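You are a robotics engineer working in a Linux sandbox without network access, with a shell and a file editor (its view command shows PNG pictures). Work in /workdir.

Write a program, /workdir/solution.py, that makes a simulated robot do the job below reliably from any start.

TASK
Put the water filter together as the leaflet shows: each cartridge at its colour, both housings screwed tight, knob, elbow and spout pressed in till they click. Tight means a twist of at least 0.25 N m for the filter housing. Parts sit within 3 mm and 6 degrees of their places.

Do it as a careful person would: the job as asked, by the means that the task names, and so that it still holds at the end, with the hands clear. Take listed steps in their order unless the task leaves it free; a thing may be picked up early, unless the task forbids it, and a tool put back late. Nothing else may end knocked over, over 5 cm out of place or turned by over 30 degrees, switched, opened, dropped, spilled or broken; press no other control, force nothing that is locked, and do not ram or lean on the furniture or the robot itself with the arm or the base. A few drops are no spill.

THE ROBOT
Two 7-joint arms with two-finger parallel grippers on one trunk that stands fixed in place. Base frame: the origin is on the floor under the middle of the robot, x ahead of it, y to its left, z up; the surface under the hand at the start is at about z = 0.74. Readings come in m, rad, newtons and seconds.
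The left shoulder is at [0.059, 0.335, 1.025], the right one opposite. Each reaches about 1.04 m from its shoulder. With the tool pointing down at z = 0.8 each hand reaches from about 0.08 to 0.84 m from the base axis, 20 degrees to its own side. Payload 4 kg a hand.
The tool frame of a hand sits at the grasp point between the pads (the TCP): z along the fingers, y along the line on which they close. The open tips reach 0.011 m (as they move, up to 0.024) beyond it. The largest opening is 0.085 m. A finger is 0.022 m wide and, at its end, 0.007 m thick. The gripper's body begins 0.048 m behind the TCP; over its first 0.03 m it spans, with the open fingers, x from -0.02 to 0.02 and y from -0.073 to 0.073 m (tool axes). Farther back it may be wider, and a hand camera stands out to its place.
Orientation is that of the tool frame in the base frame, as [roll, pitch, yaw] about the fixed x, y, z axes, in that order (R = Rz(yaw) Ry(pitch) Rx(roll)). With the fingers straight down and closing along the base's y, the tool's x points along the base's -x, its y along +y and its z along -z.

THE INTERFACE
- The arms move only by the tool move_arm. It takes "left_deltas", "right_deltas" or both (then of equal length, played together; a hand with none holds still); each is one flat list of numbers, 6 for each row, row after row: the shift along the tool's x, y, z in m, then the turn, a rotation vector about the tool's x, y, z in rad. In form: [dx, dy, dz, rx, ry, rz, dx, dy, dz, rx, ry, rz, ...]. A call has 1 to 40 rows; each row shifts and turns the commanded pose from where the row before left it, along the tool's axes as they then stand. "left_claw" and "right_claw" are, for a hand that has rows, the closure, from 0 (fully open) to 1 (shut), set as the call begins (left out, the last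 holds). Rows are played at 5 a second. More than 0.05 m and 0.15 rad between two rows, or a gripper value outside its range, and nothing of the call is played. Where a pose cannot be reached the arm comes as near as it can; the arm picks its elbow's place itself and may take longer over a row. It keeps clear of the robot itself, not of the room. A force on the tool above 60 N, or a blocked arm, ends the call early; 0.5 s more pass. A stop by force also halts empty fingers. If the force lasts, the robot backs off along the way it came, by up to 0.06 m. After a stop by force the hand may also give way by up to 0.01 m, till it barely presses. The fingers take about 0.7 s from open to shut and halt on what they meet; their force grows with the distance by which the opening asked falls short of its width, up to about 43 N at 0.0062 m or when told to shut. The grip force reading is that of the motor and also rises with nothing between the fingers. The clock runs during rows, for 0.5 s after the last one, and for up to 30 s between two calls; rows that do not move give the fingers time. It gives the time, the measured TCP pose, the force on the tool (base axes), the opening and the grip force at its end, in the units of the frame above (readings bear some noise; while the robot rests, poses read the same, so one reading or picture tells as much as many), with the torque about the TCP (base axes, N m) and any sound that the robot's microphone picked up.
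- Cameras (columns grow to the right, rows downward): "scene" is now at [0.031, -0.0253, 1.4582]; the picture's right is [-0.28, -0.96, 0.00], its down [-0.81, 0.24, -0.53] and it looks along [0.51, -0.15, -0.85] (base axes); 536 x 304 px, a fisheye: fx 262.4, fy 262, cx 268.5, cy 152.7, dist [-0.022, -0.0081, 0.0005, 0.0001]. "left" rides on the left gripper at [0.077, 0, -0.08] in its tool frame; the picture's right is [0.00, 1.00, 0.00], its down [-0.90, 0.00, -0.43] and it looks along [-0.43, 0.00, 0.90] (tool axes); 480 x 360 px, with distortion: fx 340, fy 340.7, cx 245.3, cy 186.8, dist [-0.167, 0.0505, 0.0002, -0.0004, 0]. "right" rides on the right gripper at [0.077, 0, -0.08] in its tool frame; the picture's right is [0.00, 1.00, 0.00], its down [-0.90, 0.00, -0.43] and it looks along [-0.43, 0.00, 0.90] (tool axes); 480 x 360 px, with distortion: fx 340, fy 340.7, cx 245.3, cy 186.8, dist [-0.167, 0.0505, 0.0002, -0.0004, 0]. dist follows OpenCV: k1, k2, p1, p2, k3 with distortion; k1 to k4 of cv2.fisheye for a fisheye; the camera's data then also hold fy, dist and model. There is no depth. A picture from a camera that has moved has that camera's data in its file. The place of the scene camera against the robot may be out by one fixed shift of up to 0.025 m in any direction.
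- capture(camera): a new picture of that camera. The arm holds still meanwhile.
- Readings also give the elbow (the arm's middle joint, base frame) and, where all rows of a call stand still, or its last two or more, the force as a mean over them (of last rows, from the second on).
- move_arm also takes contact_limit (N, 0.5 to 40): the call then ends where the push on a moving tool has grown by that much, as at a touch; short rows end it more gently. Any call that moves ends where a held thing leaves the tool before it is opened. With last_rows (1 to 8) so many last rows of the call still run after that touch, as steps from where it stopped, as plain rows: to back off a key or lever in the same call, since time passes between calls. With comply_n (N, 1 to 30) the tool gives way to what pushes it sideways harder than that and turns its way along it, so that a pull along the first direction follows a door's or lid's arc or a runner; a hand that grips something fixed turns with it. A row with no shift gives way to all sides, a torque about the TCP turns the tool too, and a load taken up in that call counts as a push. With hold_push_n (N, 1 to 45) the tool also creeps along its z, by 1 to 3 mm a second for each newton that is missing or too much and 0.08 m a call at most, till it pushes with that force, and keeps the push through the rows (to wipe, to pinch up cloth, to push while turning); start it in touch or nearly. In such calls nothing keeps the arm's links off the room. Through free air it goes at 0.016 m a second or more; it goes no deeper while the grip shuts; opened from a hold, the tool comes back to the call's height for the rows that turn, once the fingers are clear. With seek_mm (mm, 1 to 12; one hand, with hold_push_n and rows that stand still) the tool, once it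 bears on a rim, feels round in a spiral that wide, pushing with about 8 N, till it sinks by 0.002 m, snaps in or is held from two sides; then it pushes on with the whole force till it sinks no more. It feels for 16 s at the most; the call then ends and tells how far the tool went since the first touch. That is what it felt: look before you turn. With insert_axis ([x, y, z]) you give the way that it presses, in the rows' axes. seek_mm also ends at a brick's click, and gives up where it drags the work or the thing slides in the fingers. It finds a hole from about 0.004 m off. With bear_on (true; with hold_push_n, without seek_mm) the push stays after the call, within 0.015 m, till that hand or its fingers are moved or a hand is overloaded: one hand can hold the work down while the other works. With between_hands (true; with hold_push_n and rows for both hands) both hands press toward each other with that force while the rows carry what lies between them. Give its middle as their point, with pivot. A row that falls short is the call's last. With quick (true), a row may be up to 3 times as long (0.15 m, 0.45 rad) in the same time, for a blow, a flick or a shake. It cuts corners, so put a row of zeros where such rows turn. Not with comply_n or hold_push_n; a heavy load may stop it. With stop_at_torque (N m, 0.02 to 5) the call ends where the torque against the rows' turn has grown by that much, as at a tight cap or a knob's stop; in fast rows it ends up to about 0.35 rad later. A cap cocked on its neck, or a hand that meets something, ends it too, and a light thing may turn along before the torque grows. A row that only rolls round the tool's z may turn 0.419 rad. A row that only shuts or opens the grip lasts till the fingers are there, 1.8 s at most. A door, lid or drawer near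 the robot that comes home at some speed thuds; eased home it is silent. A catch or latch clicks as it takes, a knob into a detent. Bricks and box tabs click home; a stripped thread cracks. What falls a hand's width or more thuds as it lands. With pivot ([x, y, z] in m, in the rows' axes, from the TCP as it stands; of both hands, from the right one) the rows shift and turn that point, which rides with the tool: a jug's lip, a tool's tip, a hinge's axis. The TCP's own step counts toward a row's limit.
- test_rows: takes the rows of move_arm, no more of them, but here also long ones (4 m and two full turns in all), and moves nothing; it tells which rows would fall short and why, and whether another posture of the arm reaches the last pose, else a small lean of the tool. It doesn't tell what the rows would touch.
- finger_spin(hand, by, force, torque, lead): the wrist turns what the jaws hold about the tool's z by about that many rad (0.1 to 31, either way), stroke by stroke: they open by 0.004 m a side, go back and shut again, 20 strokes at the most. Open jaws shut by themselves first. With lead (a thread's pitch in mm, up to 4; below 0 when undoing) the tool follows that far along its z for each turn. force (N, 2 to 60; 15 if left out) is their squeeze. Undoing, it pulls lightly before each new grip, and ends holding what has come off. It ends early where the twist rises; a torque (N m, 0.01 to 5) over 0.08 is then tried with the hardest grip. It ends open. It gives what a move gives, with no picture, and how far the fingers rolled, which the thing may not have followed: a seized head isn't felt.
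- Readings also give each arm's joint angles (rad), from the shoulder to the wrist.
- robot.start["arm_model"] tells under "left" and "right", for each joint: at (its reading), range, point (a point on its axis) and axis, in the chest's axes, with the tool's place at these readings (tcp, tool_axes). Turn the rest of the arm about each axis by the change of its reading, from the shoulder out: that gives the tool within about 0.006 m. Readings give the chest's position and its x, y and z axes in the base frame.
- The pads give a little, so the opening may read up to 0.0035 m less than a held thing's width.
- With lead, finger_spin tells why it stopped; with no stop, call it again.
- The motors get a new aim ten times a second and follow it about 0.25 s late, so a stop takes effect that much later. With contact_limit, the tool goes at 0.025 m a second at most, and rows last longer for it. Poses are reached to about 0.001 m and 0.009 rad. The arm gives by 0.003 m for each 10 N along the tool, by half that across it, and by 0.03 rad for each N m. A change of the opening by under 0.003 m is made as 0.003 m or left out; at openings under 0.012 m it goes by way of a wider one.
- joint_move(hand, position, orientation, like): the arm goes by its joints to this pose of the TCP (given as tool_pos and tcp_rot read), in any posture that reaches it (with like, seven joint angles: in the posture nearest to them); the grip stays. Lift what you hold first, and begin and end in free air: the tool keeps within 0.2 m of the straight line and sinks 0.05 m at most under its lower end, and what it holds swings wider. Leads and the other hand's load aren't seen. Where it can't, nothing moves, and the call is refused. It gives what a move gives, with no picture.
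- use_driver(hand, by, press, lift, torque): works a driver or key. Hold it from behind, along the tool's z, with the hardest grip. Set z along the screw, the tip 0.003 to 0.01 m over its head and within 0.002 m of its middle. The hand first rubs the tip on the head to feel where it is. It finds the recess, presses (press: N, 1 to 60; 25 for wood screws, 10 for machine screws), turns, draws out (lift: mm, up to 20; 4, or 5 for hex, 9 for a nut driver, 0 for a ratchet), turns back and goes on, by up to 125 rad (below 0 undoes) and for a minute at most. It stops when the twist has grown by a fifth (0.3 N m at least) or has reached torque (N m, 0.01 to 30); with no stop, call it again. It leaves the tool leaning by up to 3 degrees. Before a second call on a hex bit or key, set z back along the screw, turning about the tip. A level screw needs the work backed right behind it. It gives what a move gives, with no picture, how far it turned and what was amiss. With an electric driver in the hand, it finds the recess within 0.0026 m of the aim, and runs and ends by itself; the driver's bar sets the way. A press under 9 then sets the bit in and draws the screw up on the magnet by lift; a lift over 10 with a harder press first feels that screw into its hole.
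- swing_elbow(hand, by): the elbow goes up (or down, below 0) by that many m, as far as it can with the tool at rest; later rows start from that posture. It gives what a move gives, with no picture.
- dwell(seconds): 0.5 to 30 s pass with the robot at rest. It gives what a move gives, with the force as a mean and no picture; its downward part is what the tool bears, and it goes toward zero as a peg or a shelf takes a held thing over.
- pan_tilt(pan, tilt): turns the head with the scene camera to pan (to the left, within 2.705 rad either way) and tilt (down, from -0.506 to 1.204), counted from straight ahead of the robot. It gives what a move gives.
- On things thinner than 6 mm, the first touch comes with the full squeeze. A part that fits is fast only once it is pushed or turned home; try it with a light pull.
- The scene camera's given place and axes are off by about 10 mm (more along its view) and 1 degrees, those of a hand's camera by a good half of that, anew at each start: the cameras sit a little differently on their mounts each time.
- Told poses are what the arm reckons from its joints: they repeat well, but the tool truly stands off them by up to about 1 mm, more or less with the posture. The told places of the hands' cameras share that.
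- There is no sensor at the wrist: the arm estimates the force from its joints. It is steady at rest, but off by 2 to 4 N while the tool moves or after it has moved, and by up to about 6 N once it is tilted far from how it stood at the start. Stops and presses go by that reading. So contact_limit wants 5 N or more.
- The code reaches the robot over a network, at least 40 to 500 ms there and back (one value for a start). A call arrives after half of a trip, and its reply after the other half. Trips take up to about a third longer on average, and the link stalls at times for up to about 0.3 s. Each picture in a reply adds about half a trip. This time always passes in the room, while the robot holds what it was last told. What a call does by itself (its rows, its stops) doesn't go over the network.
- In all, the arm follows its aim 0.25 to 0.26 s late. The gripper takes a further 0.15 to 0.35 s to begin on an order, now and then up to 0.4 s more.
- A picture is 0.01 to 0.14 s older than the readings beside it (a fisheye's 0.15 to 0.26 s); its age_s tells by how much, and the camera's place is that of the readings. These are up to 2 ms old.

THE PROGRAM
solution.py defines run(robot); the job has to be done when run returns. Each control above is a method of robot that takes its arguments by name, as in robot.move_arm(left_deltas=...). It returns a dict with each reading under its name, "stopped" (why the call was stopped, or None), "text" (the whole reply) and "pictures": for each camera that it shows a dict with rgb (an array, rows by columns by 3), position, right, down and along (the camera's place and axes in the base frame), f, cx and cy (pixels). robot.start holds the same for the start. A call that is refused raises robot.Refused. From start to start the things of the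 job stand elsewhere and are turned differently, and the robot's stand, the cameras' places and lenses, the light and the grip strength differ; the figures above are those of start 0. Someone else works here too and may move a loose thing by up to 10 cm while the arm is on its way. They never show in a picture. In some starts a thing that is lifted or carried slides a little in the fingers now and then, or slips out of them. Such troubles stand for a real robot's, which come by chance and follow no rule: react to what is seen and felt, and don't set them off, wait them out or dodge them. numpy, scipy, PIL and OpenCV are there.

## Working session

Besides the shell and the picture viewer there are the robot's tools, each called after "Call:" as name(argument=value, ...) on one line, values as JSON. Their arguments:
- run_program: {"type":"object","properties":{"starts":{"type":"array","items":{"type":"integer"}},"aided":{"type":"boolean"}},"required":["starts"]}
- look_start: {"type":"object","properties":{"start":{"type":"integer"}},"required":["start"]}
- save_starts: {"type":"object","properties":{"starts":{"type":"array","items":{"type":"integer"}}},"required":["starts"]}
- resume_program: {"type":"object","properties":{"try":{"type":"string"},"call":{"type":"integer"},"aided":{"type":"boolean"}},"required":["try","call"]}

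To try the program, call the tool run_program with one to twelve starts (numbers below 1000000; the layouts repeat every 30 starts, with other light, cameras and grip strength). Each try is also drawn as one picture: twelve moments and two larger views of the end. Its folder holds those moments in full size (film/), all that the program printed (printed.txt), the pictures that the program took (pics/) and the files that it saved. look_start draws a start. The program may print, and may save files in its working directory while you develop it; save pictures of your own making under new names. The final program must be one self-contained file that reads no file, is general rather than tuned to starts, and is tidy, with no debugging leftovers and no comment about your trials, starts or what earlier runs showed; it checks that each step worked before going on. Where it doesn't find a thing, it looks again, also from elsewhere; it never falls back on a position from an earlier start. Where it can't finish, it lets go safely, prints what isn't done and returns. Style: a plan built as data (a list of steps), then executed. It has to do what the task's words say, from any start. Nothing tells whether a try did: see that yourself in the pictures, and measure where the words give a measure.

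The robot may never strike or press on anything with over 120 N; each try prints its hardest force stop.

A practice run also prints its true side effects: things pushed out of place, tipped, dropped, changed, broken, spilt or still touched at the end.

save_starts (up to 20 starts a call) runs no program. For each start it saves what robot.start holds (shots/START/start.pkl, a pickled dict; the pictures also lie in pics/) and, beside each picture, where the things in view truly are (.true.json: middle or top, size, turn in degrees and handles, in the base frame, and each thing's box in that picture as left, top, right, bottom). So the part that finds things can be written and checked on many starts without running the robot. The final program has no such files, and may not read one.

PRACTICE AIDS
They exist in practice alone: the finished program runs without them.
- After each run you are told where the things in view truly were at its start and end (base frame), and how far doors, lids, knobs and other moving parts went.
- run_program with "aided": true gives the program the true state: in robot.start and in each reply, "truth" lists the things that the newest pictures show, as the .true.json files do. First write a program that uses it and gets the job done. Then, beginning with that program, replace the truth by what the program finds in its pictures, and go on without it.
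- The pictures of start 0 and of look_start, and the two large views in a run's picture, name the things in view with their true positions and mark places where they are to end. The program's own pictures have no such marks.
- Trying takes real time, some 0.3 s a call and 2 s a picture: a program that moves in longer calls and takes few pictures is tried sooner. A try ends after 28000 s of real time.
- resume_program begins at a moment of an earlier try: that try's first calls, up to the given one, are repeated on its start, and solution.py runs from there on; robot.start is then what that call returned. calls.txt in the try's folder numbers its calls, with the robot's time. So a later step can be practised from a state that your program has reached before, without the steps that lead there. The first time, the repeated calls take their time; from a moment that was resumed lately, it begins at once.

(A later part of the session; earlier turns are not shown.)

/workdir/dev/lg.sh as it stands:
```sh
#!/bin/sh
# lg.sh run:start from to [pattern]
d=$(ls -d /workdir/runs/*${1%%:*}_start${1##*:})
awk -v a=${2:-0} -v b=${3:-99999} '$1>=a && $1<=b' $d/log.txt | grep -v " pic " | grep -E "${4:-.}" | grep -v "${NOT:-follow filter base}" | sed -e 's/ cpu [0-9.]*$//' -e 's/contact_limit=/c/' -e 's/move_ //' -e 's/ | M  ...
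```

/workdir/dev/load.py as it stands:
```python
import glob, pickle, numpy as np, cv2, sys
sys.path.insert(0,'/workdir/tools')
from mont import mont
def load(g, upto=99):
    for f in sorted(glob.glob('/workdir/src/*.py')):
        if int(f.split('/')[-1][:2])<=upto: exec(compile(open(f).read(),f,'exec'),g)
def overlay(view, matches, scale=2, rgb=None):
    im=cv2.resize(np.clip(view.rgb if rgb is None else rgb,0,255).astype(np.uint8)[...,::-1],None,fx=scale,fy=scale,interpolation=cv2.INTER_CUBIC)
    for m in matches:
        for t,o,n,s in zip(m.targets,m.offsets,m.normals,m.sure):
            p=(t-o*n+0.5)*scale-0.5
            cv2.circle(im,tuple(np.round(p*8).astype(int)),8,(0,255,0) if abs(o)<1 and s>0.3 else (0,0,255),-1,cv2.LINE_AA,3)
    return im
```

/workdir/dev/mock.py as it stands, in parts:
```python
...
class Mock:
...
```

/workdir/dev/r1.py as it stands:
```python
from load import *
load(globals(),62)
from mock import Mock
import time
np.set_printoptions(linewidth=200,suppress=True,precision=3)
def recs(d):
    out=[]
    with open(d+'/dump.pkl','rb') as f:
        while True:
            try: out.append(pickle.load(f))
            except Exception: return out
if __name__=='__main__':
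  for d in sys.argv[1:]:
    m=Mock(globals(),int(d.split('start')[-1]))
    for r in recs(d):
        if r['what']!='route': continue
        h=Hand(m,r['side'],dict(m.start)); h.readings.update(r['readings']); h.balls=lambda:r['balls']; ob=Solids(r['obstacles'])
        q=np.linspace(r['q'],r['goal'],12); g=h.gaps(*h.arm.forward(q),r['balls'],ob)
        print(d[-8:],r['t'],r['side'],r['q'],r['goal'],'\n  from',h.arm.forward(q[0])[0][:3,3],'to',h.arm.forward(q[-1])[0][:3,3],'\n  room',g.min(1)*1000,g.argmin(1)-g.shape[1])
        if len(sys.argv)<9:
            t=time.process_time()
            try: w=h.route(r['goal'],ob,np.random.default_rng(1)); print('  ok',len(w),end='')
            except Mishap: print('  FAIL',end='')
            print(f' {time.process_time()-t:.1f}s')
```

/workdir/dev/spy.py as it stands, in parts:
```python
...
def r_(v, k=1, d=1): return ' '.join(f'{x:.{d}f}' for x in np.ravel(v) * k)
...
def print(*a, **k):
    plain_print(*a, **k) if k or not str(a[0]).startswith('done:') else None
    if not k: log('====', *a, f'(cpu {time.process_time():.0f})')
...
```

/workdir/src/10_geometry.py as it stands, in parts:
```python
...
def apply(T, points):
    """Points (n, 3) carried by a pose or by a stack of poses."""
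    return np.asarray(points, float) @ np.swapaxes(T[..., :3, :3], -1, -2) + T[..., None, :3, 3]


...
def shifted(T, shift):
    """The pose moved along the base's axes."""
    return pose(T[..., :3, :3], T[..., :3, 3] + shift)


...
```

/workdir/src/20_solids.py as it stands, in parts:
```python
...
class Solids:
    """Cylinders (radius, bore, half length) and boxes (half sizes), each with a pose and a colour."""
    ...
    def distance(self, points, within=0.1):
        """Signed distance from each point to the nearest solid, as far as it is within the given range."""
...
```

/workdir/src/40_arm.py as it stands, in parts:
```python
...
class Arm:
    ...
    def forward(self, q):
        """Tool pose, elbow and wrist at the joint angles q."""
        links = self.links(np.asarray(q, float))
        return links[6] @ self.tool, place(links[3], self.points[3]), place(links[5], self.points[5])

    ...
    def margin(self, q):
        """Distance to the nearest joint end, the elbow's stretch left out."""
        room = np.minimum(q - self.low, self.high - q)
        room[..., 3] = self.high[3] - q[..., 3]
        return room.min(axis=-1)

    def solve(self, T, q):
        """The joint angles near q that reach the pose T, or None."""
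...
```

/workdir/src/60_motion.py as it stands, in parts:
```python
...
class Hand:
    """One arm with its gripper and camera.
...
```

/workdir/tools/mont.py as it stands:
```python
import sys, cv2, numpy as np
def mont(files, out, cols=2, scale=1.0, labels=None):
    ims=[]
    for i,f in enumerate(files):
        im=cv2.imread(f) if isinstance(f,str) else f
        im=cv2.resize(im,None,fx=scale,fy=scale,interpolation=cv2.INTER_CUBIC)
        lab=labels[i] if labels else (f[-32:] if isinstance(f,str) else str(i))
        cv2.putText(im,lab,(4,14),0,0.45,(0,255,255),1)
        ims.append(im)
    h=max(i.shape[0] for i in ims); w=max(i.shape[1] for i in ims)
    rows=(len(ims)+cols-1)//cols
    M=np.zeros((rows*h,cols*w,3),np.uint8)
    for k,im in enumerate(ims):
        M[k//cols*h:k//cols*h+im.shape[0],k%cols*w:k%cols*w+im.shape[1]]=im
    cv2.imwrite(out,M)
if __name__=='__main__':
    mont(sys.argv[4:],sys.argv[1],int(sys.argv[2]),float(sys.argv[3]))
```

```bash
cd /workdir; for s in 35 36 38 39 44; do echo "-- $s"; W=190 dev/lg.sh 016:$s 0 999 "follow sealing ring inspect|====|slip_down/feel" | sed -e 's/follow sealing ring//' -e 's/ true.*//' ; done
```

```text
-- 35
 157.8  inspect/track [23, 24] share 0.97 n 201 moved 0.7 0.7 -8.3 16.2deg ERR 0.2 1.2 1.0 tilt 16.1/15
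 157.8  inspect/track [23, 24] share 0.96 n 204 moved -0.5 -0.3 6.7 16.1deg ERR 0.2 1.2 0.9 tilt 16.1/15
 172.3 # 63 slip_down/feel/play R 14 c12.00 | p -27.3 -4.8 83.9 | F -1.2 -2.0 6.8 | w 0.0 g38 
 181.3  inspect/track [26, 27] share 0.94 n 178 moved -0.9 0.0 0.4 1.9deg ERR -0.7 1.3 1.4 tilt 14.8/14
 181.3  inspect/track [26, 27] share 0.95 n 182 moved -0.7 -0.2 7.1 14.8deg ERR -0.7 1.3 1.4 tilt 14.8/14
 181.3 ==== sealing ring round the white boss: the sealing ring is not home (cpu 48)
 197.4 # 74 slip_down/feel/play R 14 c12.00 | p -27.1 -3.0 83.9 | F -0.7 -0.9 5.5 | w 0.0 g38 
 204.6  inspect/track [29, 30] share 0.92 n 170 moved -0.1 0.2 0.1 1.0deg ERR -0.8 1.4 1.4 tilt 14.6/14
 204.6  inspect/track [29, 30] share 0.92 n 170 moved -0.8 -0.1 7.2 14.6deg ERR -0.8 1.4 1.4 tilt 14.6/14
 204.6 ==== sealing ring round the white boss: the sealing ring is not home (cpu 50)
 204.6 ==== sealing ring round the white boss: there is no way to grip the sealing ring (cpu 61)
 254.7 # 93 slip_down/feel/play R 14 c12.00 | p -26.4 -2.1 83.9 | F -0.9 -1.2 5.6 | w 0.0 g38 
 261.0  inspect/track [35, 36] share 0.96 n 132 moved 1.4 0.8 -9.5 12.3deg ERR 1.2 0.8 -0.6 tilt 1.1/0
 261.0  inspect/track [35, 36] share 0.97 n 134 moved 0.5 0.4 -1.9 7.5deg ERR 1.2 0.8 -0.7 tilt 1.0/0
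 261.0 ==== done: sealing ring round the white boss (cpu 66)
 299.3  inspect/track [43, 44] share 0.99 n 109 moved -1.2 -0.7 -14.5 4.4deg ERR -0.5 1.1 0.9 tilt 1.6/0
 299.3  inspect/track [43, 44] share 0.99 n 109 moved -0.7 0.2 -0.4 1.6deg ERR -0.5 1.1 0.9 tilt 1.6/0
 299.3 ==== done: sealing ring round the orange boss (cpu 73)
-- 36
 166.3  inspect/track [25, 26] share 0.94 n 158 moved -0.6 2.2 -16.1 4.1deg ERR 0.7 0.2 -1.7 tilt 1.9/0
 166.3  inspect/track [25, 26] share 0.93 n 194 moved -0.0 0.8 0.2 0.5deg ERR 0.7 0.2 -0.8 tilt 0.5/0
 166.3 ==== done: sealing ring round the white boss (cpu 47)
 206.6  inspect/track [33, 34] share 0.97 n 188 moved 1.1 -0.1 -8.0 16.7deg ERR 1.4 -0.7 -1.5 tilt 16.5/16
 206.6  inspect/track [33, 34] share 0.97 n 191 moved -0.7 0.2 6.4 16.5deg ERR 1.4 -0.7 -1.6 tilt 16.5/16
 226.1 # 91 slip_down/feel/play L 15 c12.00 | p 45.4 -11.1 87.0 | F -1.0 -1.3 2.6 | w 0.0 g30 STOP stopped in row 15 (left hand): the force on the tool changed by as muc 
 233.5  inspect/track [36, 37] share 0.97 n 184 moved -0.8 1.7 -0.5 3.3deg ERR -0.4 1.0 -2.1 tilt 15.1/15
 233.5  inspect/track [36, 37] share 0.98 n 182 moved -1.2 0.3 5.8 15.1deg ERR -0.4 1.0 -2.1 tilt 15.1/15
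 233.5 ==== sealing ring round the orange boss: the sealing ring is not home (cpu 58)
 248.4 # 100 slip_down/feel/play L 15 c12.00 | p 41.4 -10.4 86.6 | F -6.2 1.4 9.0 | w 0.0 g42 
 256.9  inspect/track [39, 40] share 0.91 n 191 moved 0.4 0.0 1.2 4.1deg ERR 0.0 1.0 -0.9 tilt 13.9/14
 256.9  inspect/track [39, 40] share 0.91 n 189 moved -0.8 0.3 7.0 14.0deg ERR 0.0 1.0 -0.9 tilt 14.0/14
 256.9 ==== sealing ring round the orange boss: the sealing ring is not home (cpu 61)
 256.9 ==== sealing ring round the orange boss: there is no way to grip the sealing ring (cpu 73)
 310.0 # 120 slip_down/feel/play L 15 c12.00 | p 37.8 -11.5 83.2 | F 2.7 -0.5 6.5 | w 0.0 g29 
 317.7  inspect/track [45, 46] share 0.93 n 106 moved -0.5 0.1 -9.2 15.0deg ERR 0.2 0.4 -1.9 tilt 0.8/0
 317.7  inspect/track [45, 46] share 0.94 n 105 moved -1.0 0.0 -1.0 0.9deg ERR 0.3 0.4 -2.0 tilt 0.9/0
 317.7 ==== done: sealing ring round the orange boss (cpu 79)
-- 38
 161.7  inspect/track [23, 24] share 0.99 n 136 moved -0.5 -0.2 -15.4 1.6deg ERR 0.7 -0.7 -0.1 tilt 1.4/0
 161.7  inspect/track [23, 24] share 0.99 n 136 moved -0.8 -0.7 -0.9 1.6deg ERR 0.7 -0.7 -0.1 tilt 1.4/0
 161.7 ==== done: sealing ring round the white boss (cpu 47)
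 202.8  inspect/track [31, 32] share 0.97 n 215 moved 0.6 -0.1 -7.5 17.7deg ERR -0.3 -1.8 0.3 tilt 15.6/15
 202.8  inspect/track [31, 32] share 0.97 n 214 moved -0.4 -1.1 6.6 15.9deg ERR -0.3 -1.8 0.4 tilt 15.5/15
 222.1 # 88 slip_down/feel/play R 14 c12.00 | p 35.8 29.3 84.5 | F -7.1 -2.6 6.3 | w 0.0 g34 
 234.3  inspect/track [34, 35] share 0.93 n 182 moved 0.2 1.3 0.5 4.0deg ERR -0.1 -0.5 0.8 tilt 13.8/14
 234.3  inspect/track [34, 35] share 0.92 n 183 moved -0.4 -0.6 7.1 13.8deg ERR -0.1 -0.5 0.8 tilt 13.8/14
 234.3 ==== sealing ring round the orange boss: the sealing ring is not home (cpu 58)
 254.7 # 101 slip_down/feel/play R 15 c12.00 | p 32.4 28.4 83.0 | F -1.6 0.9 2.9 | w 0.0 g35 
 265.6  inspect/track [37, 38] share 0.98 n 120 moved 0.7 0.6 -8.6 14.3deg ERR -0.4 0.1 -0.8 tilt 0.4/0
 265.6  inspect/track [37, 38] share 0.98 n 120 moved 0.6 -0.0 -1.6 0.5deg ERR -0.3 0.1 -0.8 tilt 0.5/0
 265.6 ==== done: sealing ring round the orange boss (cpu 61)
-- 39
 162.2  inspect/track [23, 24] share 0.97 n 177 moved 0.4 1.5 -15.8 12.7deg ERR -0.0 0.8 1.0 tilt 0.9/0
 162.2  inspect/track [23, 24] share 0.97 n 116 moved 0.3 0.6 -0.5 0.7deg ERR -0.0 0.7 0.5 tilt 0.7/0
 162.2 ==== done: sealing ring round the white boss (cpu 45)
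 199.7  inspect/track [31, 32] share 1.00 n 162 moved -0.1 1.9 -15.3 6.2deg ERR -0.2 1.3 0.7 tilt 0.6/0
 199.7  inspect/track [31, 32] share 1.00 n 142 moved 0.1 0.7 -0.8 8.5deg ERR -0.2 1.1 0.2 tilt 1.6/0
 199.7 ==== done: sealing ring round the orange boss (cpu 53)
-- 44
 260.3  inspect/track [39, 40] share 0.97 n 208 moved 1.1 0.4 -8.5 16.5deg ERR 0.4 -0.2 -0.0 tilt 16.5/15
 260.3  inspect/track [39, 40] share 0.97 n 207 moved 0.4 -0.7 6.4 16.7deg ERR 0.4 -0.2 -0.1 tilt 16.7/15
 274.5 # 97 slip_down/feel/play R 15 c12.00 | p -23.4 6.0 84.6 | F -4.1 -2.5 8.5 | w 0.0 g33 
 280.4  inspect/track [42, 43] share 0.98 n 252 moved 0.1 0.3 -0.0 2.7deg ERR 0.5 0.0 -0.0 tilt 16.0/14
 280.4  inspect/track [42, 43] share 0.98 n 255 moved 0.0 -0.5 6.5 16.0deg ERR 0.5 0.0 -0.0 tilt 16.0/14
 280.4 ==== sealing ring round the white boss: the sealing ring is not home (cpu 51)
 293.6 # 107 slip_down/feel/play R 15 c12.00 | p -22.2 8.2 84.4 | F -2.1 -1.6 6.1 | w 0.0 g33 
 299.6  inspect/track [45, 46] share 0.85 n 216 moved -0.0 0.5 -0.0 1.4deg ERR 0.5 0.5 -0.1 tilt 16.2/14
 299.6  inspect/track [45, 46] share 0.84 n 211 moved -0.1 -0.1 6.5 16.1deg ERR 0.5 0.5 -0.0 tilt 16.1/14
 299.6 ==== sealing ring round the white boss: the sealing ring is not home (cpu 54)
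 299.6 ==== sealing ring round the white boss: there is no way to grip the sealing ring (cpu 63)
 353.6 # 129 slip_down/feel/play R 15 c12.00 | p -22.5 5.7 84.3 | F -2.0 -1.6 5.7 | w 0.0 g32 
 362.3  inspect/track [51, 52] share 0.97 n 108 moved -0.7 0.7 -8.6 12.9deg ERR -1.4 0.2 -0.7 tilt 0.3/0
 362.3  inspect/track [51, 52] share 0.97 n 108 moved -0.7 0.5 -1.2 7.5deg ERR -1.3 0.2 -0.7 tilt 0.4/0
 362.3 ==== done: sealing ring round the white boss (cpu 69)
 409.4  inspect/track [59, 60] share 0.93 n 233 moved 0.8 0.5 -8.4 17.4deg ERR -0.8 -0.4 -0.0 tilt 16.5/15
 409.4  inspect/track [59, 60] share 0.93 n 236 moved -1.0 0.2 6.5 16.4deg ERR -0.9 -0.4 0.0 tilt 16.4/15
 428.1 # 162 slip_down/feel/play L 14 c12.00 | p 49.0 -12.5 81.5 | F 1.5 -0.7 0.3 | w 0.0 g35 
 438.1  inspect/track [62, 63] share 0.92 n 126 moved -0.0 1.6 -6.7 18.8deg ERR -0.8 0.2 0.3 tilt 2.3/0
 438.1  inspect/track [62, 63] share 0.96 n 121 moved 0.2 1.0 -0.6 1.3deg ERR -0.9 0.1 -0.2 tilt 1.3/0
 438.1 ==== done: sealing ring round the orange boss (cpu 80)
```

```bash
cd /workdir && W=175 dev/lg.sh 016:66 330 999 | sed -e 's/ true.*//' | cut -c1-175 | tail -48
```

```text
 396.3 follow swan neck spout line_up/measure_grip/track [48, 49] share 0.67 n 79 moved -0.6 -3.3 -0.2 9.3deg ERR -5.1 -10.2 -4.8 tilt 9.3/13 yaw 0.2
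 399.4 # 177 line_up/feel/play L 2 c8.00 | p 112.9 22.4 115.2 | F -0.9 0.4 -2.0 | w 8.0 g47 
 399.4 follow swan neck spout line_up/measure_grip/track [50, 51] share 0.55 n 66 moved -0.2 -0.6 1.0 2.3deg ERR -4.1 -10.0 -5.0 tilt 2.1/22 yaw -0.6
 402.4 # 180 line_up/feel/play L 1 c8.00 | p 112.6 23.6 113.3 | F -0.7 1.0 -2.9 | w 8.0 g47 
 402.4 follow swan neck spout line_up/measure_grip/track [52, 53] share 0.56 n 68 moved -0.1 -0.0 0.9 1.2deg ERR -4.7 -9.7 -6.5 tilt 1.2/24 yaw -1.0
 405.5 # 183 line_up/feel/play L 1 c8.00 | p 113.7 21.8 112.6 | F -1.0 0.7 -4.4 | w 8.0 g46 
 406.6 # 184 lower/feel/play L 5 c8.00 | p 113.7 22.1 108.8 | F -1.3 0.1 -2.5 | w 8.0 g47 
 420.7 # 185 insert/lower/seek L 6 hold_push_n=9.00 seek_mm=3.50 | p 113.6 21.9 105.6 | F -1.2 -0.4 -2.1 | w 8.0 g47 
 421.7 # 186 lower/feel/play L 3 c8.00 | p 113.6 21.9 105.6 | F -1.1 -0.4 -2.3 | w 8.0 g47 
 421.7 ==== spout clicked into the chrome port: the swan neck spout did not go in (cpu 157)
 423.0 # 187 recover/play L 3 | p 97.3 30.0 154.0 | F 0.1 0.5 -3.1 | w 8.0 g47 
 426.3 # 188 park/travel/swing R joint | p -569.4 244.6 390.1 | F 2.3 -1.2 -0.3 | w 0.0 g38 
 428.4 # 189 insert/travel/swing L joint | p 112.7 22.6 148.8 | F -1.5 0.8 -3.0 | w 8.0 g47 
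 436.4 # 190 aim_camera/travel/swing R joint | p -53.3 -6.7 146.1 | F 1.5 -1.9 0.1 | w 0.0 g38 
 436.4 follow swan neck spout line_up/measure_grip/track [54, 55] share 0.57 n 102 moved -0.7 3.8 0.2 8.0deg ERR -5.4 -5.9 -5.6 tilt 7.7/25 yaw -0.4
 440.5 # 193 line_up/feel/play L 7 c8.00 | p 108.7 21.9 114.8 | F -0.4 1.0 -3.1 | w 8.0 g48 
 440.5 follow swan neck spout line_up/measure_grip/track [56, 57] share 0.60 n 104 moved -0.3 1.1 -0.2 1.7deg ERR -6.1 -4.4 -4.1 tilt 2.0/18 yaw -0.8
 443.4 # 196 line_up/feel/play L 1 c8.00 | p 106.4 21.6 115.5 | F -3.1 0.7 -1.4 | w 8.0 g46 
 443.4 follow swan neck spout line_up/measure_grip/track [58, 59] share 0.65 n 100 moved -0.5 4.2 -1.2 7.2deg ERR -6.1 -0.9 -5.4 tilt 7.0/16 yaw -0.8
 446.6 # 199 line_up/feel/play L 2 c8.00 | p 101.0 21.2 119.3 | F -0.9 0.5 -1.9 | w 8.0 g47 
 446.6 follow swan neck spout line_up/measure_grip/track [60, 61] share 0.60 n 90 moved -0.2 2.1 -0.4 4.6deg ERR -6.0 -0.2 -7.1 tilt 4.5/10 yaw -0.0
 449.7 # 202 line_up/feel/play L 1 c8.00 | p 97.0 21.9 123.7 | F -0.8 -1.2 -3.4 | w 8.0 g46 
 449.7 follow swan neck spout line_up/measure_grip/track [62, 63] share 0.63 n 93 moved 0.4 0.7 0.6 0.7deg ERR -5.8 0.0 -5.1 tilt 0.9/7 yaw 0.5
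 453.7 # 205 lower/feel/play L 5 c8.00 | p 99.3 20.1 101.6 | F 3.0 1.6 -1.4 | w 8.0 g47 
 454.6 # 206 insert/push L 1 | p 99.4 20.2 101.2 | F 3.6 1.2 0.8 | w 8.0 g47 
 455.5 # 207 insert/push L 1 | p 99.3 20.1 101.2 | F 1.1 1.2 3.5 | w 8.0 g46 
 456.5 # 208 insert/push L 1 | p 99.3 20.2 101.2 | F 1.4 1.4 6.0 | w 8.0 g47 
 457.4 # 209 insert/push L 1 | p 99.2 20.3 101.2 | F 1.1 1.5 7.5 | w 8.0 g47 
 458.3 # 210 insert/push L 1 | p 99.2 20.3 101.2 | F 0.0 1.7 10.6 | w 8.0 g47 
 459.2 # 211 insert/push L 1 | p 99.2 20.3 101.2 | F -0.7 1.7 12.3 | w 8.0 g47 
 460.2 # 212 insert/push L 1 | p 99.1 20.5 101.1 | F -0.8 2.1 15.1 | w 8.0 g47 
 461.1 # 213 insert/push L 1 | p 99.0 20.5 101.1 | F -1.7 2.4 18.1 | w 8.0 g47 
 462.0 # 214 insert/push L 1 | p 99.0 20.5 101.1 | F -2.3 2.6 20.0 | w 8.0 g47 
 462.9 # 215 insert/push L 1 | p 98.7 20.5 101.2 | F 0.4 2.2 22.3 | w 8.0 g47 
 463.8 # 216 insert/push L 1 | p 98.8 20.6 101.2 | F 0.0 1.7 25.0 | w 8.0 g47 
 464.8 # 217 insert/push L 1 | p 98.8 20.6 101.2 | F -0.5 1.8 26.6 | w 8.0 g47 
 465.7 # 218 insert/push L 1 | p 98.7 20.6 101.1 | F -1.7 2.1 29.9 | w 8.0 g47 
 466.6 # 219 insert/push L 1 | p 98.7 20.9 101.1 | F -1.6 2.5 30.5 | w 8.0 g47 
 467.5 # 220 insert/push L 1 | p 98.7 20.9 101.1 | F -2.5 2.8 34.1 | w 8.0 g47 
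 468.4 # 221 insert/push L 1 | p 98.6 21.0 101.0 | F -1.6 2.8 35.3 | w 8.0 g47 
 469.3 # 222 insert/push L 1 | p 98.8 21.1 100.7 | F -1.8 1.9 37.9 | w 8.0 g47 
 470.3 # 223 insert/push L 1 | p 98.7 21.1 100.7 | F -2.3 1.9 39.7 | w 8.0 g46 
 471.2 # 224 insert/push L 1 | p 98.7 21.2 100.7 | F -1.9 2.8 41.9 | w 8.0 g47 
 472.1 # 225 insert/push L 1 | p 98.6 21.2 100.6 | F -2.2 3.0 43.5 | w 8.0 g47 
 473.0 # 226 insert/push L 1 | p 98.9 20.3 101.1 | F 4.6 1.3 1.0 | w 8.0 g47 
 474.8 # 227 insert/let_go/jaws L 1 left_claw=0.79 | p 98.8 20.4 100.9 | F -0.5 0.2 -2.4 | w 17.1 g0 
 476.1 # 228 let_go/slide/play L 3 | p 70.8 55.4 161.9 | F -0.6 -0.2 -2.1 | w 17.1 g0 
 476.1 Traceback (most recent call last):
```

```bash
cd /workdir && W=175 dev/lg.sh 016:66 170 330 "====|slow|route|follow|HEARD|hand_over/travel|STOP" | sed -e 's/ true.*//' | head -40; echo; W=175 dev/lg.sh 016:73 100 200 "====|find valve|follow|take/" | sed -e 's/ true/ t/' | head -24
```

```text
 170.6 follow valve knob line_up/measure_grip/track [19, 20] share 0.61 n 54 moved 3.7 1.3 3.5 3.2deg ERR 1.3 0.5 0.4 tilt 2.5/0
 174.5 follow valve knob line_up/measure_grip/track [21, 22] share 0.62 n 52 moved -0.2 -0.2 -0.3 0.5deg ERR 1.1 0.6 -0.3 tilt 0.4/3
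 177.0 follow valve knob line_up/measure_grip/track [23, 24] share 0.64 n 53 moved 0.2 0.3 -0.2 0.4deg ERR 1.4 0.5 0.5 tilt 0.6/3
 186.9 # 68 insert/push L 1 | p 102.2 -18.8 75.5 | F -2.4 2.0 18.4 | w 25.1 g47 HEARD snap
 190.8 follow valve knob inspect/track [25, 26] share 0.99 n 72 moved -0.0 -0.0 -0.4 4.5deg ERR 1.5 0.3 -0.3 tilt 5.1/0
 190.8 follow valve knob inspect/track [25, 26] share 0.99 n 72 moved 0.7 0.4 -0.2 8.9deg ERR 1.3 0.3 -0.2 tilt 5.2/0
 190.8 ==== done: knob clicked onto the valve (cpu 47)
 190.8 slow route take/park/travel 9 s
 190.8 ==== elbow clicked into the blue port: no free way for the right hand (cpu 70)
 190.8 slow route take/park/travel 9 s
 190.8 ==== elbow clicked into the blue port: no free way for the right hand (cpu 93)
 190.8 slow route take/park/travel 9 s
 190.8 ==== elbow clicked into the blue port: no free way for the right hand (cpu 116)
 190.8 slow route take/park/travel 9 s
 236.8 follow inlet elbow close_in/locate/track [27] share 0.92 n 68 moved 0.3 -0.1 -0.1 2.7deg ERR -1.1 -0.4 -0.4 tilt 90.1/91 yaw -0.4
 240.7 follow inlet elbow close_in/locate/track [27, 28] share 0.86 n 152 moved -0.2 -0.0 -0.5 1.4deg ERR -1.3 -0.4 -0.9 tilt 90.8/91 yaw -0.5
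 252.8 # 86 hand_over/travel/swing L joint | p -120.7 -9.4 229.7 | F 0.9 -0.6 -1.5 | w 44.1 g46 
 257.9 # 88 hand_over/travel/swing R joint | p -188.1 36.7 332.2 | F 0.0 -2.3 -0.5 | w 33.1 g0 
 257.9 follow inlet elbow close_in/measure_grip/track [29, 30] share 0.62 n 82 moved 1.4 1.7 0.9 2.8deg ERR 1.1 0.9 0.6 tilt 39.7/40 yaw 1.0
 262.1 follow inlet elbow close_in/measure_grip/track [31, 32] share 0.64 n 87 moved -0.2 -0.1 -0.2 0.4deg ERR 0.8 0.8 0.4 tilt 39.9/40 yaw 0.7
 280.7 follow inlet elbow line_up/measure_grip/track [33, 34] share 0.73 n 82 moved 0.2 -1.6 -0.2 1.9deg ERR -0.9 -0.2 0.1 tilt 1.9/1 yaw 1.4
 284.8 follow inlet elbow line_up/measure_grip/track [35, 36] share 0.78 n 87 moved 0.1 -0.3 -0.0 0.9deg ERR -0.8 -0.0 0.3 tilt 0.8/1 yaw 1.7
 288.4 # 106 lower/feel/play R 5 c8.00 | p -131.2 16.8 104.8 | F 1.4 -1.3 -1.0 | w 11.8 g47 STOP stopped in row 5 (right hand): the force on the tool changed by as muc 
 305.7 follow inlet elbow inspect/track [37, 38] share 0.87 n 65 moved -0.3 2.6 0.4 1.8deg ERR -0.2 0.0 0.5 tilt 2.5/0 yaw 0.6
 305.7 follow inlet elbow inspect/track [37, 38] share 0.87 n 67 moved 0.5 0.8 1.5 2.7deg ERR -0.1 0.1 0.5 tilt 2.6/0 yaw 0.5
 321.2 # 130 click_in/feel/play R 14 c8.00 | p -104.5 11.7 114.9 | F 0.1 -1.8 1.5 | w 0.0 g37 STOP stopped in row 14 (right hand): the force on the tool changed by as mu 

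 129.9 # 39 fetch/take/jaws L 1 left_claw=0.43 | p 539.9 240.3 391.2 | F -0.7 -0.2 -0.9 | w 49.3 g0 
 132.7 # 40 take/travel/swing L joint | p 273.3 -63.0 139.1 | F 0.7 2.1 -1.2 | w 49.3 g0 
 132.7 follow valve knob close_in/locate/track [17] share 0.91 n 32 moved -0.2 0.2 0.0 2.7deg ERR 0.6 0.3 -1.3 tilt 0.1/0 t 723 214 762
 136.1 # 42 close_in/feel/play L 13 c8.00 | p 274.0 -74.6 75.3 | F 1.6 -1.4 1.1 | w 49.3 g0 
 136.1 follow valve knob close_in/locate/track [17, 18] share 0.30 n 31 moved -0.0 0.0 -0.2 0.1deg ERR 0.6 0.3 -1.6 tilt 0.2/0 t 723 214 762
 136.1 follow valve knob close_in/locate/track [17, 18] share 0.34 n 35 moved -0.1 0.0 -0.3 0.9deg ERR 0.5 0.4 -1.6 tilt 1.0/0 t 723 214 762
 138.7 # 44 close_in/feel/play L 8 c8.00 | p 274.9 -80.8 40.3 | F 0.5 -0.6 2.9 | w 49.3 g0 
 140.3 # 45 take/close_in/shut L 1 left_claw=1.00 | p 274.9 -80.7 40.4 | F 0.5 -0.6 2.9 | w 0.0 g40 
 140.3 ==== knob clicked onto the valve: the left hand closed to 0 mm, not to 25 mm (cpu 39)
 145.8 # 48 fetch/take/jaws L 1 left_claw=0.43 | p 273.0 -62.7 139.0 | F 0.6 -0.1 -0.9 | w 49.3 g0 
 146.7 # 49 take/travel/swing L joint | p 273.0 -63.7 138.6 | F -0.2 -0.1 -0.4 | w 49.3 g0 
 146.7 follow valve knob close_in/locate/track [19] share 0.00 n 0 moved -0.0 0.1 0.0 0.0deg ERR 91.5 1.4 -1.6 tilt 0.2/0 t 632 213 762
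 146.7 follow valve knob close_in/locate/track [19] share 0.00 n 0 moved 0.7 1.1 0.0 0.0deg ERR 92.2 2.5 -1.5 tilt 0.2/0 t 632 213 762
 146.7 ==== knob clicked onto the valve: the valve knob is not where it was (cpu 41)
 169.4 find valve knob 3 rating 0.71 ERR 0.8 0.5 -0.6 tilt 0.0/0 t 632 213 762
 172.8 # 60 fetch/take/jaws L 1 left_claw=0.43 | p 275.3 -105.4 211.0 | F 1.4 0.3 -0.3 | w 49.3 g0 
 175.0 # 61 take/travel/swing L joint | p 360.8 136.5 215.7 | F 2.9 -0.7 -1.0 | w 49.3 g0 
 177.5 # 62 take/travel/swing L joint | p 273.2 7.0 141.2 | F 0.1 1.2 0.9 | w 49.3 g0 
 177.5 follow valve knob close_in/locate/track [23] share 0.94 n 46 moved 0.0 0.1 0.2 0.1deg ERR 0.9 0.5 -0.4 tilt 0.1/0 t 632 213 762
 181.1 # 64 close_in/feel/play L 14 c8.00 | p 273.9 6.6 74.6 | F 1.7 -1.1 1.2 | w 49.3 g0 
 181.1 follow valve knob close_in/locate/track [23, 24] share 0.84 n 98 moved 0.2 -0.1 0.4 4.3deg ERR 1.1 0.5 -0.1 tilt 0.3/0 t 632 213 762
 183.4 # 66 close_in/feel/play L 7 c8.00 | p 273.7 7.3 42.0 | F -0.1 -1.3 0.5 | w 49.3 g0 
 185.3 # 67 take/close_in/shut L 1 left_claw=1.00 | p 273.9 7.2 42.4 | F 0.0 -1.2 0.7 | w 25.5 g52 
 186.5 # 68 take/slide/play L 3 | p 273.6 6.9 132.7 | F 1.0 -1.3 -0.4 | w 25.5 g52 
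```

```bash
cd /workdir && W=175 dev/lg.sh 016:66 321 397 | sed -e 's/ true.*//' | grep -v "push" | cut -c1-160 | tail -22; cat dev/rl.py; python3 dev/rl.py 016:66 spout 48 49 62 63
```

```text
 347.5 # 153 aim_camera/travel/swing L joint | p -27.0 51.9 130.7 | F 1.8 -0.9 -0.8 | w 52.8 g0 
 347.5 follow inlet elbow inspect/track [40, 41] share 0.86 n 70 moved -0.6 0.5 -1.2 4.3deg ERR -0.7 0.6 0.3 tilt 1.8/0 yaw -0.5
 347.5 follow inlet elbow inspect/track [40, 41] share 0.86 n 70 moved -0.2 0.2 0.3 2.6deg ERR -0.8 0.6 0.3 tilt 1.8/0 yaw -0.5
 347.5 ==== done: elbow clicked into the blue port (cpu 147)
 353.2 # 156 park/travel/swing R joint | p -568.8 242.1 389.9 | F 1.5 -0.9 -1.6 | w 0.0 g38 
 354.7 # 157 fetch/take/jaws L 1 left_claw=0.63 | p -27.7 50.7 131.4 | F 2.1 -0.2 -1.2 | w 31.5 g0 
 359.3 # 158 travel/swing/swing L joint | p -76.6 165.7 236.9 | F 0.8 -1.7 -1.5 | w 31.5 g0 
 363.7 # 159 travel/swing/swing L joint | p 75.7 23.7 465.2 | F 0.1 -1.3 -2.5 | w 31.5 g0 
 366.9 # 160 take/travel/swing L joint | p 151.3 5.8 157.0 | F 0.0 0.0 -0.8 | w 31.5 g0 
 366.9 follow swan neck spout close_in/locate/track [42] share 0.87 n 64 moved 0.0 2.7 -0.9 3.5deg ERR -0.6 0.0 -1.6 tilt 4.9/6 yaw 0.1
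 370.9 # 162 close_in/feel/play L 14 c8.00 | p 172.0 -20.5 98.6 | F -0.6 -0.1 -2.3 | w 31.5 g0 
 370.9 follow swan neck spout close_in/locate/track [42, 43] share 0.73 n 121 moved -0.5 -0.6 -0.5 1.6deg ERR -1.2 -0.6 -2.1 tilt 6.3/6 yaw -0.1
 373.8 # 164 close_in/feel/play L 7 c8.00 | p 181.9 -31.0 68.0 | F -1.1 -1.2 -2.5 | w 31.5 g0 
 375.3 # 165 take/close_in/shut L 1 left_claw=1.00 | p 180.6 -30.4 70.9 | F -1.5 -1.7 2.1 | w 8.0 g47 
 376.6 # 166 take/slide/play L 3 | p 182.9 -31.3 157.8 | F -0.1 -0.8 -2.3 | w 8.0 g47 
 378.2 # 167 insert/travel/swing L joint | p 98.2 26.7 154.5 | F 0.4 0.0 -2.9 | w 8.0 g47 
 388.8 # 168 aim_camera/travel/swing R joint | p -42.5 54.2 161.9 | F -0.7 -2.1 -0.8 | w 0.0 g38 
 388.8 follow swan neck spout line_up/measure_grip/track [44, 45] share 0.57 n 51 moved -1.9 -3.9 -5.3 10.6deg ERR -3.4 -5.7 -4.6 tilt 9.7/1 yaw 2.5
 393.2 # 171 line_up/feel/play L 8 c8.00 | p 104.4 25.4 118.6 | F -0.2 -0.2 -1.9 | w 8.0 g46 
 393.2 follow swan neck spout line_up/measure_grip/track [46, 47] share 0.65 n 55 moved -1.0 -2.2 0.6 2.0deg ERR -4.7 -7.6 -5.6 tilt 2.1/11 yaw 1.3
 396.3 # 174 line_up/feel/play L 1 c8.00 | p 106.4 24.0 117.9 | F -0.9 0.0 -0.6 | w 8.0 g47 
 396.3 follow swan neck spout line_up/measure_grip/track [48, 49] share 0.67 n 79 moved -0.6 -3.3 -0.2 9.3deg ERR -5.1 -10.2 -4.8 tilt 9.3/13 yaw 0.2
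"""Reloads the views and follow calls of a run."""
from load import *
load(globals(),62)
import json, os
KINDS={k.name:k for k in (BASE,BOARD,SEAL,PLEATED,RESIN,CENTRER,HOUSING,KNOB,ELBOW,SPOUT,TRAY,LEAFLET)}
MID = {'swan neck spout': mm(21.5, 0, 63), 'valve knob': mm(0, 0, 10), 'inlet elbow': mm(-8, 0, 22), 'filter base': mm(0, 0, 44)}
class Run:
    def __init__(s,name):
        s.dir=glob.glob(f'/workdir/runs/*{name.split(":")[0]}_start{name.split(":")[1]}')[0]; s.recs=[]
        with open(s.dir+'/dump.pkl','rb') as f:
            while True:
                try: s.recs.append(pickle.load(f))
                except Exception: break
        s.views={r['number']:r for r in s.recs if r['what']=='view'}; s.follows=[r for r in s.recs if r['what']=='follow']
        s.files=[f for f in sorted(glob.glob(s.dir+'/pics/*.png')) if not os.path.basename(f).startswith('000')]
        s.scene=next((r for r in s.recs if r['what']=='scene'),None); s.cams={}
    def view(s,n,told=None,cor=None):
        r=s.views[n]; f=s.files[n-1]; assert r['side'] in f; j=json.load(open(f[:-4]+'.json')); j['rgb']=cv2.imread(f)[...,::-1]
        cam=s.cams.setdefault(r['side'],Camera(j)); cam.correction=cor if cor is not None else s.scene['cor'][r['side']] if s.scene else np.eye(4)
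        v=View(cam,j,r['tool'],r['hands']); v.number=n; v.side=r['side']; v.raw=j['rgb']; v.truth=r['truth']
        if told is not None: v.told=told
        return v
    def of(s,f): return [s.view(*v) for v in f['views']]
    def fix(s,items): return items
    def kind(s,f):
        k=KINDS[f['kind']]
        if k is BASE: k=copy(k); k.shape=Solids(f['shape'])
        return k
def err(kind,P,views):
    ts=[t for v in views[-2:] for t in v.truth or [] if t['name']==kind.name]
    if not ts: return None
    c=place(P,MID.get(kind.name,kind.middle)); t=min(ts[::-1],key=lambda t:round(np.linalg.norm(t['centre']-c),2))
    return np.r_[(c-t['centre'])*1000,np.degrees(angle_between(P[:3,2],UP))-t['tilt']]
def crop(v,kind,T,others,size=400,marks=True,reach=3,pad=.012):
    px=v.project(apply(T,kind.balls[:,:3])); px=np.clip(px,0,np.array(v.camera.shape[::-1])); c=(px.min(0)+px.max(0))/2
    h=np.ptp(px,axis=0).max()/2+(pad+kind.balls[:,3].max())*340/np.linalg.norm(place(T,kind.middle)-v.eye); k=size/2/h
    M=np.array([[k,0,size/2-k*c[0]],[0,k,size/2-k*c[1]]]); im=cv2.warpAffine(np.ascontiguousarray(v.raw[...,::-1]),M,(size,size),flags=cv2.INTER_CUBIC)
    if marks:
        m=Match(v,kind.shape,T,others,reach)
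        for t,o,n,s in zip(m.targets,m.offsets,m.normals,m.sure):
            p=(t-o*n-c)*k+size/2; cv2.circle(im,tuple(np.round(p*8).astype(int)),10,(0,255,0) if abs(o)<1.2 and s>0.3 else (0,0,255),-1,cv2.LINE_AA,3)
    cv2.putText(im,str(v.number),(4,16),0,.5,(0,255,255),1)
    return im
def grid(ims,cols,name='/workdir/v/a.png'):
    ims=ims+[0*ims[0]]*(-len(ims)%cols); cv2.imwrite(name,np.vstack([np.hstack(ims[i:i+cols]) for i in range(0,len(ims),cols)]))
if __name__=='__main__':
    # rl.py run:start word view [word view ...]   (word 'raw' shows whole picture)
    R=Run(sys.argv[1]); ims=[]; a=sys.argv[2:]; marks=not os.environ.get('NOMARK')
    for w,n in zip(a[::2],a[1::2]):
        if w=='raw': im=np.zeros((400,400,3),np.uint8); im[:300]=cv2.resize(R.view(int(n)).raw[...,::-1],(400,300)); cv2.putText(im,n,(4,320),0,.5,(0,255,255),1); ims.append(im); continue
        f=max([f for f in R.follows if w in f['kind'] and f['views'][-1][0]==int(n)],key=lambda f:f['share'])
        ims+=[crop(v,R.kind(f),f['out'],f['others'],marks=marks) for v in R.of(f)[-2:]]
    grid(ims,4 if len(ims)>3 else len(ims))Traceback (most recent call last):
  File "/workdir/dev/rl.py", line 51, in <module>
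    f=max([f for f in R.follows if w in f['kind'] and f['views'][-1][0]==int(n)],key=lambda f:f['share'])
ValueError: max() iterable argument is empty
```

View /workdir/v/a.png

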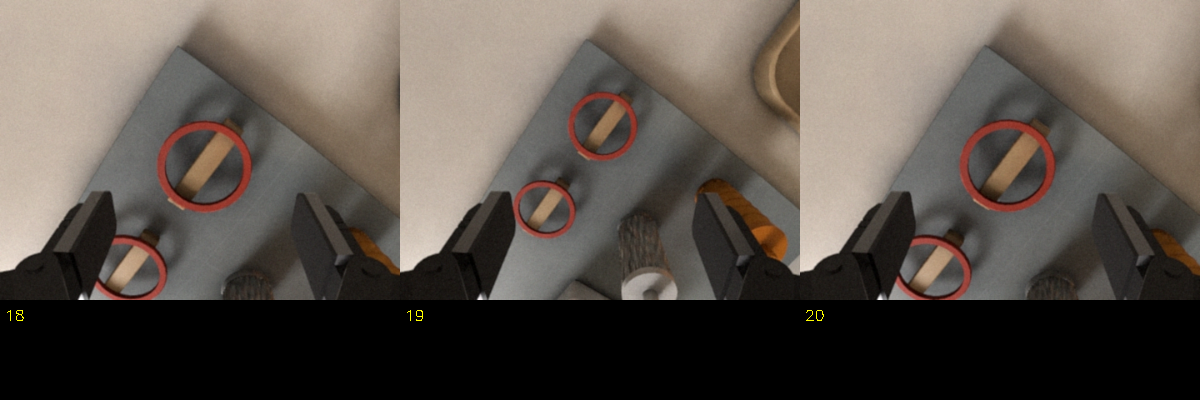

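```bash
cd /workdir && python3 dev/rl.py 016:66 spout 43 spout 45 spout 49 spout 63
```

```text
(no output)
```

View /workdir/v/a.png

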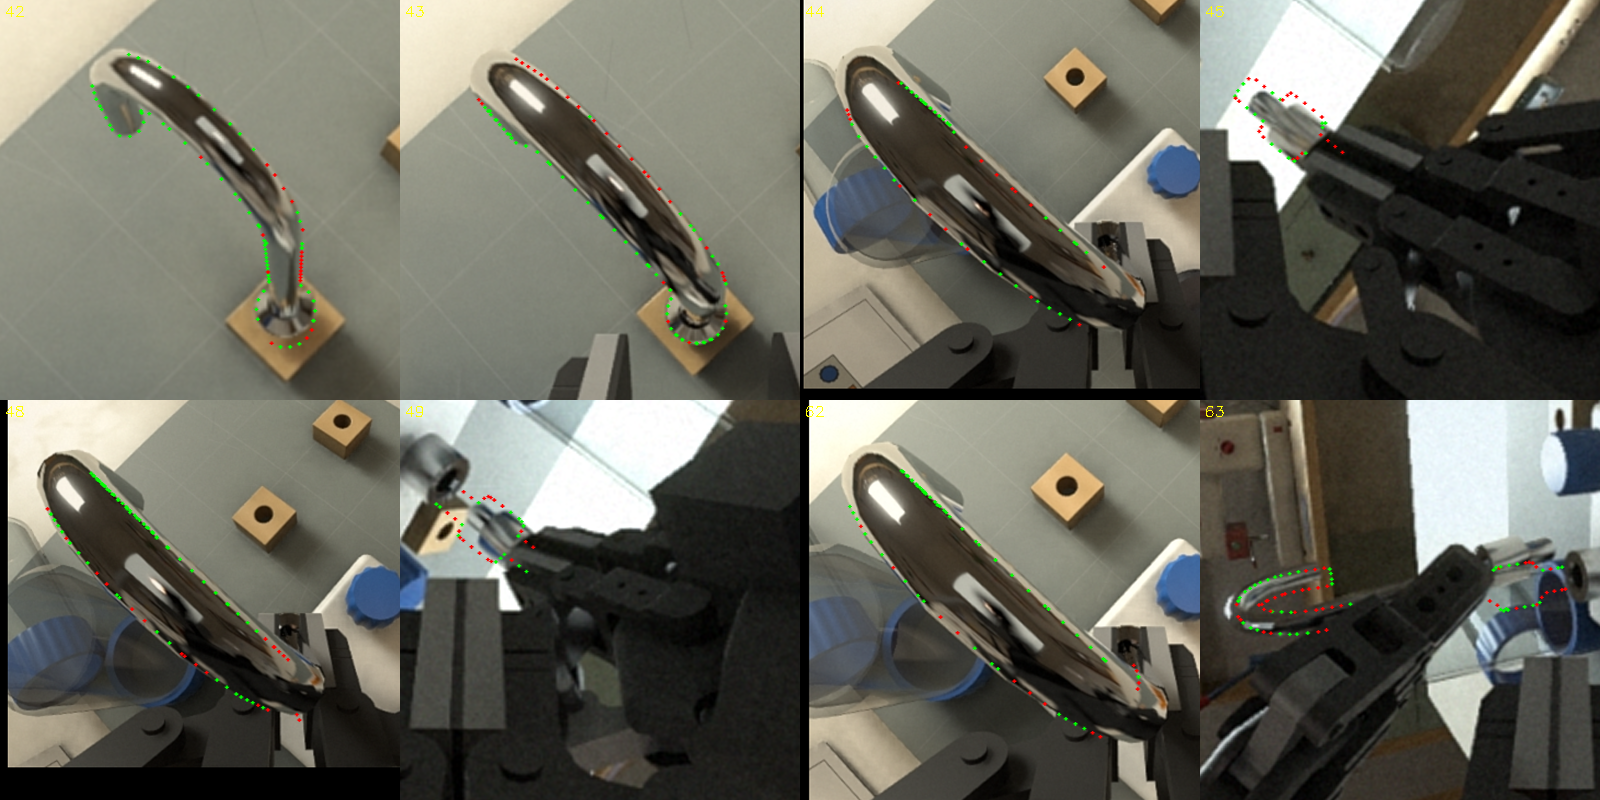

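```bash
cd /workdir && cat dev/r2.py | head -30; cat dev/load.py; W=175 dev/lg.sh 016:66 150 235 "swing|slow|====" | cut -c1-130
```

```text
from r1 import *
d=sys.argv[1]; m=Mock(globals(),int(d.split('start')[-1])); r=[r for r in recs(d) if r['what']=='route'][int(sys.argv[2])]
h=Hand(m,r['side'],dict(m.start)); h.readings.update(r['readings']); ob=Solids(r['obstacles']); B=r['balls']
def who(q):
    T,e,w=h.arm.forward(q); P=np.r_[np.c_[apply(T,B[:,:3]),B[:,3]],np.c_[np.linspace(e,w,6),np.full(6,.06)]]
    g=np.array([Solids([it]).distance(P[:,:3])-P[:,3] for it in ob.items]); i,j=np.unravel_index(g.argmin(),g.shape)
    return f'{g.min()*1000:.0f} item {i}/{len(g)} at {ob.T[i,:3,3]} size {ob.size[i]} ball {B[j,:4] if j<len(B) else j-len(B)}'
q=r['goal']; T=h.arm.forward(q)[0]; print(T,h.arm.forward(q)[1:],h.arm.sketch(T)[3])
for s in [(0,0,0),(0,0,.03),(0,0,.06),(0,0,.1),(0,0,.2),(0,.05,0),(0,-.05,0),(-.04,0,.04)]:
    a=h.arm.solve(shifted(T,s),q); print(s,a,h.arm.margin(a),who(a))
import glob, pickle, numpy as np, cv2, sys
sys.path.insert(0,'/workdir/tools')
from mont import mont
def load(g, upto=99):
    for f in sorted(glob.glob('/workdir/src/*.py')):
        if int(f.split('/')[-1][:2])<=upto: exec(compile(open(f).read(),f,'exec'),g)
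def overlay(view, matches, scale=2, rgb=None):
    im=cv2.resize(np.clip(view.rgb if rgb is None else rgb,0,255).astype(np.uint8)[...,::-1],None,fx=scale,fy=scale,interpolation=cv2.INTER_CUBIC)
    for m in matches:
        for t,o,n,s in zip(m.targets,m.offsets,m.normals,m.sure):
            p=(t-o*n+0.5)*scale-0.5
            cv2.circle(im,tuple(np.round(p*8).astype(int)),8,(0,255,0) if abs(o)<1 and s>0.3 else (0,0,255),-1,cv2.LINE_AA,3)
    return im
 161.8 # 50 insert/travel/swing L joint | p 103.0 -21.5 132.3 | F 0.4 -0.1 -1.7 | w 25.1 g47 
 166.5 # 51 travel/swing/swing R joint | p -430.1 70.1 244.5 | F -0.8 -2.9 1.4 | w 85.1 g0 
 170.6 # 52 travel/swing/swing R joint | p 45.4 104.0 175.4 | F 2.5 -2.6 -0.4 | w 85.1 g0 
 190.8 ==== done: knob clicked onto the valve (cpu 47)
 190.8 slow route take/park/travel 9 s
 190.8 ==== elbow clicked into the blue port: no free way for the right hand (cpu 70)
 190.8 slow route take/park/travel 9 s
 190.8 ==== elbow clicked into the blue port: no free way for the right hand (cpu 93)
 190.8 slow route take/park/travel 9 s
 190.8 ==== elbow clicked into the blue port: no free way for the right hand (cpu 116)
 190.8 slow route take/park/travel 9 s
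 223.1 # 74 park/travel/swing R joint | p -201.3 57.6 95.3 | F 1.6 -1.5 0.3 | w 85.1 g0 
 225.5 # 75 park/travel/swing R joint | p -419.7 23.7 222.9 | F 0.0 -0.6 -1.3 | w 85.1 g0 
 229.8 # 76 park/travel/swing R joint | p -568.1 244.0 389.7 | F 0.7 -2.0 -0.3 | w 85.1 g0 
 233.0 # 78 take/travel/swing L joint | p 45.6 25.2 257.3 | F -0.4 0.7 -2.7 | w 66.9 g0 
```

```bash
cd /workdir && export OMP_NUM_THREADS=1 && cat > dev/r3.py <<'E'
from r1 import *
d=sys.argv[1]; m=Mock(globals(),int(d.split('start')[-1])%30); r=[r for r in recs(d) if r['what']=='route'][int(sys.argv[2])]
h=Hand(m,r['side'],dict(m.start)); h.readings.update(r['readings']); ob=Solids(r['obstacles']); B=r['balls']
def who(q):
    T,e,w=h.arm.forward(q); P=np.r_[np.c_[apply(T,B[:,:3]),B[:,3]],np.c_[np.linspace(e,w,6),np.full(6,.06)]]
    g=np.array([Solids([it]).distance(P[:,:3])-P[:,3] for it in ob.items]); i,j=np.unravel_index(g.argmin(),g.shape)
    return f'{g.min()*1000:.0f} item {i}/{len(g)} at {ob.T[i,:3,3].round(3)} size {ob.size[i].round(3)} ball {B[j,:4].round(3) if j<len(B) else j-len(B)}'
np.set_printoptions(precision=2,suppress=True)
q=h.q; T,e,w=h.arm.forward(q); print(T[:3],e,w,q, 'other', r['readings']['left_tool_pos'])
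for s in [(0,0,0),(0,0,.02),(0,0,.06),(0,0,.1),(0,-.03,0),(0,-.08,0),(-.03,0,0),(.03,0,0)]:
    a=h.arm.solve(shifted(T,s),q); print(s,None if a is None else (round(h.arm.margin(a),2),who(a)))
E
python3 dev/r3.py runs/016_start66 0 2>&1 | tail -14
```

```text
[[-0.76 -0.31  0.57  0.53]
 [-0.15  0.94  0.31  0.13]
 [-0.63  0.16 -0.76  0.92]] [ 0.39 -0.25  1.28] [0.36 0.04 1.15] [ 0.27  0.94 -1.12  1.68  1.71  0.98  1.35] other [0.6295, 0.1848, 0.881]
(0, 0, 0) (np.float64(0.85), '17 item 77/82 at [0.55 0.16 0.97] size [0.01 0.02 0.02] ball [-0.01  0.05 -0.03  0.01]')
(0, 0, 0.02) (np.float64(0.87), '8 item 77/82 at [0.55 0.16 0.97] size [0.01 0.02 0.02] ball [-0.01  0.05  0.01  0.  ]')
(0, 0, 0.06) (np.float64(0.92), '-3 item 75/82 at [0.54 0.16 1.1 ] size [0.05 0.   0.12] ball [-0.04  0.01 -0.1   0.01]')
(0, 0, 0.1) (np.float64(0.99), '-15 item 75/82 at [0.54 0.16 1.1 ] size [0.05 0.   0.12] ball [-0.04  0.01 -0.1   0.01]')
(0, -0.03, 0) (np.float64(0.77), '18 item 20/82 at [0.39 0.07 0.86] size [0.21 0.03 0.15] ball [ 0.09  0.01 -0.1   0.01]')
(0, -0.08, 0) (np.float64(0.65), '18 item 20/82 at [0.39 0.07 0.86] size [0.21 0.03 0.15] ball [ 0.09  0.01 -0.1   0.01]')
(-0.03, 0, 0) (np.float64(0.79), '-11 item 21/82 at [0.34 0.07 0.84] size [0.21 0.04 0.1 ] ball [ 0.09  0.01 -0.1   0.01]')
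(0.03, 0, 0) (np.float64(0.92), '-9 item 77/82 at [0.55 0.16 0.97] size [0.01 0.02 0.02] ball [-0.01  0.05 -0.03  0.01]')
```

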